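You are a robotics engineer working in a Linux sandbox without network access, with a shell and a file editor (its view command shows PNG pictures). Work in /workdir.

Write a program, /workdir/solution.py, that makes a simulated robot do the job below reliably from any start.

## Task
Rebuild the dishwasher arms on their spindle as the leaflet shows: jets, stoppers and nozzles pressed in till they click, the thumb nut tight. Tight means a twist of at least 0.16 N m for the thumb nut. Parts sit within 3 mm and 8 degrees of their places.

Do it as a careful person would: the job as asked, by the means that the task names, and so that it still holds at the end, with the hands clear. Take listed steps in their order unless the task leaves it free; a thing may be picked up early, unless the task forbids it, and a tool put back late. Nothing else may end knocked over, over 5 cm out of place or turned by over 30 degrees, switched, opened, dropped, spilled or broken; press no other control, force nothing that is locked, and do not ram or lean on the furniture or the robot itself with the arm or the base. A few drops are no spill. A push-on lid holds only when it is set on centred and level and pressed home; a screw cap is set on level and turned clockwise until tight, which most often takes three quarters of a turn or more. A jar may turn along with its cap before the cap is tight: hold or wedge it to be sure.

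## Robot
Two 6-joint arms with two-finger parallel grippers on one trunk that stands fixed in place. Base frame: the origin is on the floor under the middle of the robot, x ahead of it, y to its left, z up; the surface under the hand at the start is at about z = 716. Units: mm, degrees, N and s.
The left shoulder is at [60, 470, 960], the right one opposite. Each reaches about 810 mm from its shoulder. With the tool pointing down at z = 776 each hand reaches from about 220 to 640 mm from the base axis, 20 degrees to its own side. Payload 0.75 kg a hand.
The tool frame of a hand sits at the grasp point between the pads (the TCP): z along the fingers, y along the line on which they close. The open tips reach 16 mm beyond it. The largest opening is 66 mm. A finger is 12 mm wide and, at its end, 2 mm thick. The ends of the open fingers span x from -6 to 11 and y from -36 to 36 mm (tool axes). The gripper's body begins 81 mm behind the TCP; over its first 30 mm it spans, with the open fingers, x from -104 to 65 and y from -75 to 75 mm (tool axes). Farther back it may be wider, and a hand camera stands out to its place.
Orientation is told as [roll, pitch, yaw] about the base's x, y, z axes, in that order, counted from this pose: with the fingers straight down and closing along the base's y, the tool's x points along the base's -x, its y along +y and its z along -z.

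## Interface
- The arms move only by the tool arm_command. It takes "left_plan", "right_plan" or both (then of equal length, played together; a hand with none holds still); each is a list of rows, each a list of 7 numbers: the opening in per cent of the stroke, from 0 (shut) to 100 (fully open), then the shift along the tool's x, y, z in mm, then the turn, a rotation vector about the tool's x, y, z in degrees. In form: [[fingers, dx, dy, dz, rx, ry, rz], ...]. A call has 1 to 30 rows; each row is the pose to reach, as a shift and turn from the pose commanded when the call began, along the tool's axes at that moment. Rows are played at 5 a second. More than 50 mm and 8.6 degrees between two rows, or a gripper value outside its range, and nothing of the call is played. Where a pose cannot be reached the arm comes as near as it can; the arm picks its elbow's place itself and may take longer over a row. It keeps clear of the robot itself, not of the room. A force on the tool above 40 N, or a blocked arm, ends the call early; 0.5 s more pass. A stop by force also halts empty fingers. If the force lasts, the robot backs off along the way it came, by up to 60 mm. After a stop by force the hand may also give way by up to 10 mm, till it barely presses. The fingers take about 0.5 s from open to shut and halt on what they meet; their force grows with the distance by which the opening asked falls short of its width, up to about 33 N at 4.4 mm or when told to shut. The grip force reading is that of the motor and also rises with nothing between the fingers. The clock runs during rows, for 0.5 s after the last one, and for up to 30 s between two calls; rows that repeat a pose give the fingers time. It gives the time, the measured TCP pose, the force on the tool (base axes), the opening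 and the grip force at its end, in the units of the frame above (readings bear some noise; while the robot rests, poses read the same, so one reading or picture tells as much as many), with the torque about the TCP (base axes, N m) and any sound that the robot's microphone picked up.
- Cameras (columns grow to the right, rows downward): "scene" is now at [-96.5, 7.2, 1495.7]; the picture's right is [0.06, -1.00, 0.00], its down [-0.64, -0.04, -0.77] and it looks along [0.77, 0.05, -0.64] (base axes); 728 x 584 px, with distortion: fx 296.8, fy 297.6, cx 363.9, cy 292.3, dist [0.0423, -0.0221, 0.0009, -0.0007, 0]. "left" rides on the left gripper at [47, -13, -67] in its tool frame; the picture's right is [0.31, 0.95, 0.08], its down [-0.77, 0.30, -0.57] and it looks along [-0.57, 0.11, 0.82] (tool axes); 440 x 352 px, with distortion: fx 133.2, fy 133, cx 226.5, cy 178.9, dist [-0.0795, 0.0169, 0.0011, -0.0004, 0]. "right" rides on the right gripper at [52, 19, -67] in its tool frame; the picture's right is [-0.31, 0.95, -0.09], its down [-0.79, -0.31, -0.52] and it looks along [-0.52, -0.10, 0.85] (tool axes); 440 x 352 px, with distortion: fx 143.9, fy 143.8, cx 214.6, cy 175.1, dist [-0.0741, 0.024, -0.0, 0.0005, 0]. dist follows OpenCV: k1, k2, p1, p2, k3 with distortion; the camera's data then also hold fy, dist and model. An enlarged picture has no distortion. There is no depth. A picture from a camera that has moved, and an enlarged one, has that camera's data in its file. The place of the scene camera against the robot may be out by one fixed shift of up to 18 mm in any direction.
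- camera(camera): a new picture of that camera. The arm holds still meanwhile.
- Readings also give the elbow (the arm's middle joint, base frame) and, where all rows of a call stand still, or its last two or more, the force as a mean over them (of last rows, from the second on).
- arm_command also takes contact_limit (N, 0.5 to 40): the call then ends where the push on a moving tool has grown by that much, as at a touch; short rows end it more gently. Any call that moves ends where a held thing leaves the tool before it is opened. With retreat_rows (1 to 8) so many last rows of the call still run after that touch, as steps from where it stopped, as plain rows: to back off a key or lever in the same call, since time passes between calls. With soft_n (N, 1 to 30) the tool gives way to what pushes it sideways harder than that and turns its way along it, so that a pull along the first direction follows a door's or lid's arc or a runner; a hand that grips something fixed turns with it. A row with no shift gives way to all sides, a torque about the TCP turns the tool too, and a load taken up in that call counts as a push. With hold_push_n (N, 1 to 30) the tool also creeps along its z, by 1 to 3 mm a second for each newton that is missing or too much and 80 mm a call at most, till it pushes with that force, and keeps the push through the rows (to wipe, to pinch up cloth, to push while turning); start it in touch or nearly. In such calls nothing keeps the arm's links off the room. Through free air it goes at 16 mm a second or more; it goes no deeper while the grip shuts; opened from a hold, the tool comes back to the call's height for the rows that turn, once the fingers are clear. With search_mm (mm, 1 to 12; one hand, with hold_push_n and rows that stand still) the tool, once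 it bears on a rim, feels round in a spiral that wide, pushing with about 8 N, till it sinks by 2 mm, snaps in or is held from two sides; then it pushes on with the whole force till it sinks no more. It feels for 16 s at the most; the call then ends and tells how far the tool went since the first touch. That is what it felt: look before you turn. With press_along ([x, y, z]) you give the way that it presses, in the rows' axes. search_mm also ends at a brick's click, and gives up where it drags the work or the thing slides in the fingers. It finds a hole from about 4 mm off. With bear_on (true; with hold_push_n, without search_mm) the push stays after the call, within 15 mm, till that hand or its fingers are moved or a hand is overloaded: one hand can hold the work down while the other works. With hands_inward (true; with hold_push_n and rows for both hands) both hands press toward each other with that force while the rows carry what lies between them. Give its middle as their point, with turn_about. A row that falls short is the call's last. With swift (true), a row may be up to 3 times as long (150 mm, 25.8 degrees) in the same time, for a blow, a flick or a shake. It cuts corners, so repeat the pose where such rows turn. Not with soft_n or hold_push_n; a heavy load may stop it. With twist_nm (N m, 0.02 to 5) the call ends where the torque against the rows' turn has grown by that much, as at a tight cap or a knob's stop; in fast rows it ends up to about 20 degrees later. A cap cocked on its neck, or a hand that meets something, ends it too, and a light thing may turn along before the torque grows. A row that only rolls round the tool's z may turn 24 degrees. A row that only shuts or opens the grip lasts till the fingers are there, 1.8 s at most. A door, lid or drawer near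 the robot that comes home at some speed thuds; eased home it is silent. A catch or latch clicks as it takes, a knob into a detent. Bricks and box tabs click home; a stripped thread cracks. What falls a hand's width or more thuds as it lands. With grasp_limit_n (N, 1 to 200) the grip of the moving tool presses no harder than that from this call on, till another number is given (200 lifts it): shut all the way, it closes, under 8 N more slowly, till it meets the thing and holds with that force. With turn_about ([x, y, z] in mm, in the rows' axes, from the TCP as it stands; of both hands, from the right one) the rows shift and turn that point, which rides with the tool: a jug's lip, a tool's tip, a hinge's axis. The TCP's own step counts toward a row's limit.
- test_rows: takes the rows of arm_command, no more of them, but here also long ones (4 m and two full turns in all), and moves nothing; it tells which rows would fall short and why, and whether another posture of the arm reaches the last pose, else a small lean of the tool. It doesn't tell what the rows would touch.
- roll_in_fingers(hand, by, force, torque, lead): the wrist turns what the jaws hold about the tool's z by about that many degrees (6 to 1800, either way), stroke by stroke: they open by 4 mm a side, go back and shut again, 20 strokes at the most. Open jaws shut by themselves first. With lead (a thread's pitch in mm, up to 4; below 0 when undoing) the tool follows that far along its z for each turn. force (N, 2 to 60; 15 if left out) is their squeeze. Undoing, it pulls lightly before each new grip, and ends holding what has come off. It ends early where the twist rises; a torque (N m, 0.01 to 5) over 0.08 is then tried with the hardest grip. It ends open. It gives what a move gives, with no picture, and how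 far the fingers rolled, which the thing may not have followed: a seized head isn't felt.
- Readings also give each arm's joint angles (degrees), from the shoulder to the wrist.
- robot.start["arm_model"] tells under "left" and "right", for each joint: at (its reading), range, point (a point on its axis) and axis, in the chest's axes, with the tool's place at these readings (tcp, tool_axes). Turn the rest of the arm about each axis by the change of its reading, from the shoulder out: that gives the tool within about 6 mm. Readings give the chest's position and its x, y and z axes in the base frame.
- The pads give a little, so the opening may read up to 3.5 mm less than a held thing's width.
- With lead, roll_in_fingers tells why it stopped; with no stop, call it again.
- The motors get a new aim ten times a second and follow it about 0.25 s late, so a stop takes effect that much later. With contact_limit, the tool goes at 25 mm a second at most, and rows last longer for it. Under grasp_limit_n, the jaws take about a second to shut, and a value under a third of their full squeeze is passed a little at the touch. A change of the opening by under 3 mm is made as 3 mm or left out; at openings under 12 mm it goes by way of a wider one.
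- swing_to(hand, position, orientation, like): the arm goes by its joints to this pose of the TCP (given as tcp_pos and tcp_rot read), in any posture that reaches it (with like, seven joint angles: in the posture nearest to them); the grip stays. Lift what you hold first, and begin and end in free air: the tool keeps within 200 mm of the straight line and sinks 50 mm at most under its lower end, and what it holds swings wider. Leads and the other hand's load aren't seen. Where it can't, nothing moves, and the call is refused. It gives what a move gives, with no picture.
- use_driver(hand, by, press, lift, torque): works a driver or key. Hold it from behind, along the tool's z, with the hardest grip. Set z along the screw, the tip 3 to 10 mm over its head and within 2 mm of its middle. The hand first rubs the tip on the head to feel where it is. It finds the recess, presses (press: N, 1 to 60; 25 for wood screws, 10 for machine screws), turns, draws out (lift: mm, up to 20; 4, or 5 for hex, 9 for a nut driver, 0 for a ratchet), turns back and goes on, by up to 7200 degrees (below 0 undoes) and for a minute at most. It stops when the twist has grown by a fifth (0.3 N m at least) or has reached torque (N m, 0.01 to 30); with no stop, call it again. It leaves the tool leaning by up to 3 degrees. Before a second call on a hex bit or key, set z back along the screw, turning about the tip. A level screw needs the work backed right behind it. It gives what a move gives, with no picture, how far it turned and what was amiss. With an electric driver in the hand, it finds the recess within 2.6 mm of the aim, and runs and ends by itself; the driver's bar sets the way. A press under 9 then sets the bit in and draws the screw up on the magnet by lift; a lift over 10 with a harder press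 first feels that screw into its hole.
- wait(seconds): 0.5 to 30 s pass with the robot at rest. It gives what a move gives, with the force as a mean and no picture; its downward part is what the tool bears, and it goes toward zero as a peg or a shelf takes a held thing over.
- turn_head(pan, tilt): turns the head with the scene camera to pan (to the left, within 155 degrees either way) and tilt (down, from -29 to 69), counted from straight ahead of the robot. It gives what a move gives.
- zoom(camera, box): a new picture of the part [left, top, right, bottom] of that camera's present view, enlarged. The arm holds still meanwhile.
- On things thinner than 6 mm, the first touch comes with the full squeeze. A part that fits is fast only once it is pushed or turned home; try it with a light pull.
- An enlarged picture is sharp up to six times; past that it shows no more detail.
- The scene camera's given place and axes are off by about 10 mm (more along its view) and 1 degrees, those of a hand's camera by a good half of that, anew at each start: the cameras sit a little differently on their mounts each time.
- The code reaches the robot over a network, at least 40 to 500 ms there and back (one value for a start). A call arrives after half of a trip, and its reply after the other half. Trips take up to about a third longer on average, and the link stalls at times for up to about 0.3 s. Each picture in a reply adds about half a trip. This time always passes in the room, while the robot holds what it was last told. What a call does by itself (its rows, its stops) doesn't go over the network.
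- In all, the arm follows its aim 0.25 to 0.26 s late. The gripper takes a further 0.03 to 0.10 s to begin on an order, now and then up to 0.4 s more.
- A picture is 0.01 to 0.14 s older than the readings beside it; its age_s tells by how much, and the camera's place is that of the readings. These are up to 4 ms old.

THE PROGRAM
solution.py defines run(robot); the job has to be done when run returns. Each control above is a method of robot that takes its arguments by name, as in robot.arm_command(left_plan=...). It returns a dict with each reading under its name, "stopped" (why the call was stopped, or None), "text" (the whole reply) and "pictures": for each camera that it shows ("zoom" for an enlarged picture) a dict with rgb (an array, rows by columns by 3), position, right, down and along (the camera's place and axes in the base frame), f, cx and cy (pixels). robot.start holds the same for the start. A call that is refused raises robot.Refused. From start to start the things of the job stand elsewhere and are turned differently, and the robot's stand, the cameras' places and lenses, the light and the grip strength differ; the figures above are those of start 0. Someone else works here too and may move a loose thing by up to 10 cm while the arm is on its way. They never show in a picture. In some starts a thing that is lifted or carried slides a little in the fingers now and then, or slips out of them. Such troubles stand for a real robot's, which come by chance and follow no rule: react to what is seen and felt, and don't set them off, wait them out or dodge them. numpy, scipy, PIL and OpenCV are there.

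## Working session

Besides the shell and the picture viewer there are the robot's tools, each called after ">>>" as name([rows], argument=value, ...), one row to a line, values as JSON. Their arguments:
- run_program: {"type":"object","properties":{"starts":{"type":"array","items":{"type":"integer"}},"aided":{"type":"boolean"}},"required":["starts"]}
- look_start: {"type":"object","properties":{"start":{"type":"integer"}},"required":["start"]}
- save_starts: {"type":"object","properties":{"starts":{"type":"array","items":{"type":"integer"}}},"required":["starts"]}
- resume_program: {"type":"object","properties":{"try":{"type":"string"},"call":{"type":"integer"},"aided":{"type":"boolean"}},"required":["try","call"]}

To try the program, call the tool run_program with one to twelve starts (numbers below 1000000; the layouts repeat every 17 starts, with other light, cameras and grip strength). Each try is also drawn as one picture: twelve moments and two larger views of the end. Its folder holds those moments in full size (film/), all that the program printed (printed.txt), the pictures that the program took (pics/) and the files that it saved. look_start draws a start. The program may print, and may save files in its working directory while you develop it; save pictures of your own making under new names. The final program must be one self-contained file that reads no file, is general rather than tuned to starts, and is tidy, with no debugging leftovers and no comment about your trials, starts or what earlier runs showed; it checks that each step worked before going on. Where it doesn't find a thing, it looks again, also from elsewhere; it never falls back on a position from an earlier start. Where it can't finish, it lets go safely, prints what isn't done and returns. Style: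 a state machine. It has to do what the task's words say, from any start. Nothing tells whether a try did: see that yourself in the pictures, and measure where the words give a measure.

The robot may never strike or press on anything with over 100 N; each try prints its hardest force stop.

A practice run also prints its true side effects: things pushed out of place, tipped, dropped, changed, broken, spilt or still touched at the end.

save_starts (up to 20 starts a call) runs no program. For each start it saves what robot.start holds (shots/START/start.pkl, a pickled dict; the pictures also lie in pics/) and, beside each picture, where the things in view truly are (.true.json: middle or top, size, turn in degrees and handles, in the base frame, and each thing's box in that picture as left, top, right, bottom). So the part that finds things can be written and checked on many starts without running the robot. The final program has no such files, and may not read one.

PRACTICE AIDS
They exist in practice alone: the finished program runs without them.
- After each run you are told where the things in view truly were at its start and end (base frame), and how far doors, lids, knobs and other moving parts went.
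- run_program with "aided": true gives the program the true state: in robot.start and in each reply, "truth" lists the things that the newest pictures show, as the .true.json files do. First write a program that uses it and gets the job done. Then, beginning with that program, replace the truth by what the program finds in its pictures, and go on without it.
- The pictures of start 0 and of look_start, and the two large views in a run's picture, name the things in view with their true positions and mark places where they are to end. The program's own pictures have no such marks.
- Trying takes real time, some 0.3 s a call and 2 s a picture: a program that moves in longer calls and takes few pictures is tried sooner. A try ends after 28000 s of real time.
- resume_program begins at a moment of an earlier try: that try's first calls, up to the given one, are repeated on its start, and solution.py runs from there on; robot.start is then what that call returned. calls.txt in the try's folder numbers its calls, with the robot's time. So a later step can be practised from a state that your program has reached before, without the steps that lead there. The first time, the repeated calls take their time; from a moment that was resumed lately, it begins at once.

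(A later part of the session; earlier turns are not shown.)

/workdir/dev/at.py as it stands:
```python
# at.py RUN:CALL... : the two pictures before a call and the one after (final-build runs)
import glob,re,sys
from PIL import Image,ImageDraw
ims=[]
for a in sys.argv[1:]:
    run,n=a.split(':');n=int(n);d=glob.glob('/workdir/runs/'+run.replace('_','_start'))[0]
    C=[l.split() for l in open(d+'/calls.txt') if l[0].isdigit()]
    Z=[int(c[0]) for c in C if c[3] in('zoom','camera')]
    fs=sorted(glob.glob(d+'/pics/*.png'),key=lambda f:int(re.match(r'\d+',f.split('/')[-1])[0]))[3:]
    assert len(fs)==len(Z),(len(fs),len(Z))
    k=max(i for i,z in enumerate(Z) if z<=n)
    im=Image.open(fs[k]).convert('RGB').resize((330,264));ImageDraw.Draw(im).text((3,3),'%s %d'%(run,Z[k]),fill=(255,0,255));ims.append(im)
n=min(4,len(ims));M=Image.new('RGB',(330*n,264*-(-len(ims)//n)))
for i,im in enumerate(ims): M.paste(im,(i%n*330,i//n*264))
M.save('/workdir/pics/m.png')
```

View /workdir/pics/all081.png

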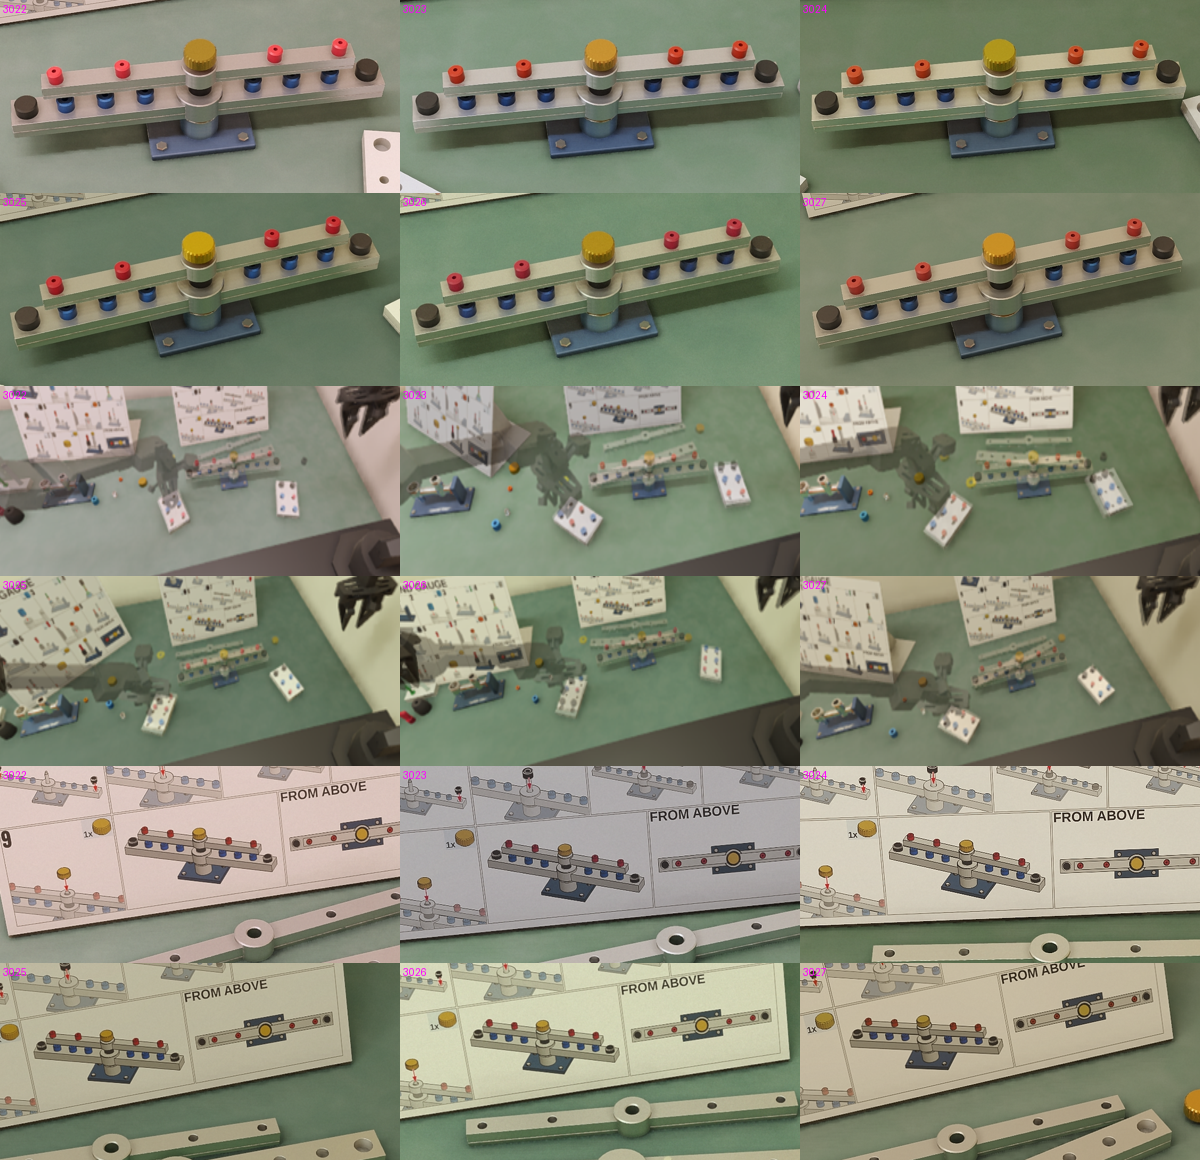

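View /workdir/pics/m.png

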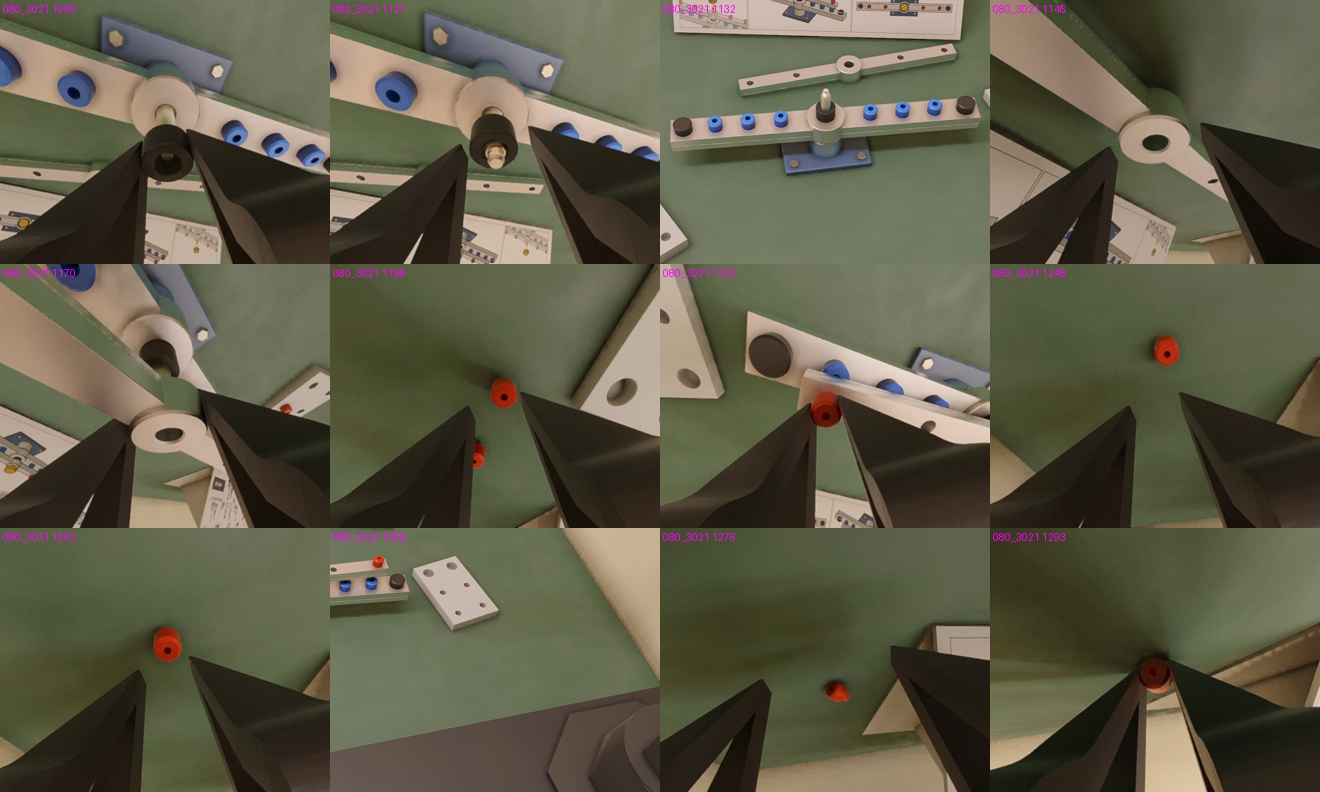

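```bash
cd /workdir && python3 dev/at.py 081_3022:680 081_3022:1070 081_3024:97 081_3025:962 081_3026:1208 081_3027:92 081_3022:676 081_3022:1066 081_3024:93 081_3025:958 081_3026:1212 081_3027:88; for a in 3022:680 3022:1070 3024:97 3025:962 3026:1208 3027:92; do s=${a%:*}; n=${a#*:}; echo $a $(awk -v n=$n '$1>=n-10 && $1<=n+12 {printf "%s ", substr($4,1,2)}' runs/081_start$s/calls.txt); done; for d in runs/080_* runs/081_*; do cmp solution.py $d/solution.py; done; echo compared; head -30 solution.py; grep -n -i "start [0-9]\|trial\|debug\|todo\|earlier run\|print(" solution.py
```

```text
3022:680 zo ar zo ar zo ar zo ar ar ar wa wa ar ar ar sw zo zo zo zo zo zo zo
3022:1070 zo ar zo ar zo ar ar ar ar zo wa wa ar zo ar ar ar sw ar zo ar zo ar
3024:97 zo ar zo ar zo ar zo ar ar ar wa wa ar ar ar sw zo zo zo zo zo zo zo
3025:962 zo ar zo ar zo ar ar ar ar zo wa wa ar zo ar sw ar zo ar zo ar zo ar
3026:1208 zo ar zo ar zo ar ar ar ar zo wa wa ar zo ar sw ar zo ar zo ar zo ar
3027:92 zo ar zo ar zo ar zo ar zo ar wa wa ar sw zo zo zo zo zo zo zo ar ar
compared
"""Rebuilds a dishwasher's spray arms on their spindle.

The leaflet's order is: thrust washer, wash arm, six jets, two stoppers, spacer bush, rinse arm, four nozzles, thumb
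nut. Jets, stoppers and nozzles are called plugs here.

Every picture is compared with the outlines of simple models of the parts and the fingers. The fit updates one joint
belief about where the parts are and how far the arms and cameras are from their readings, and the hands steer by it.
The state machine, Job, is at the end of the file.
"""

import itertools
from collections import Counter, namedtuple
from contextlib import suppress
from enum import Enum, auto

import cv2
import numpy as np
from scipy import ndimage
from scipy.spatial import ConvexHull
from scipy.spatial.transform import Rotation

# ---------------------------------------------------------------- geometry

DEG = np.pi / 180
AHEAD, LEFT, UP = np.eye(3)
FINGERS_DOWN = np.diag([-1.0, 1.0, -1.0])


def turn(vector):
    """Rotation matrix of a rotation vector."""
2374:            print(f'Not done: {", ".join(undone)}. Last trouble: {self.trouble}.')
2376:            print('The spray arms are rebuilt.')
```

View /workdir/pics/m.png

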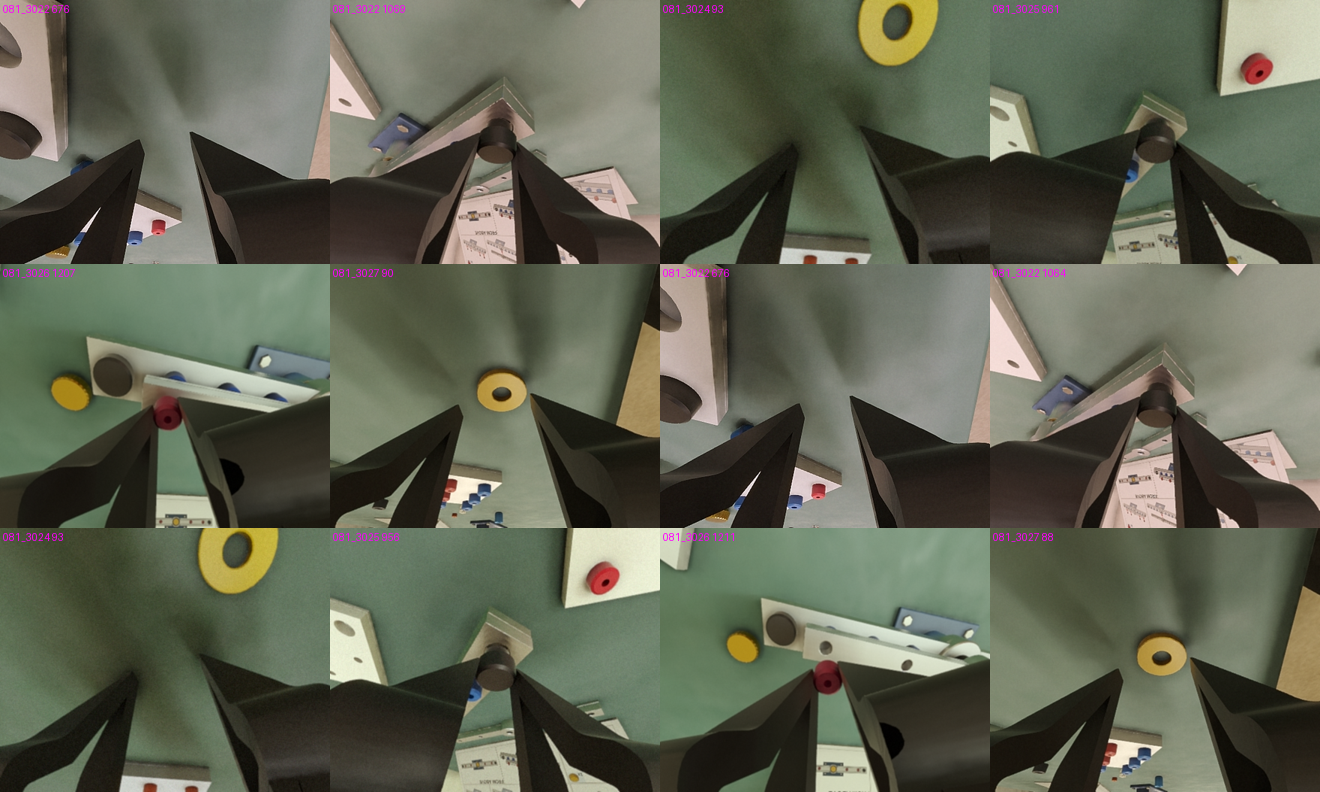

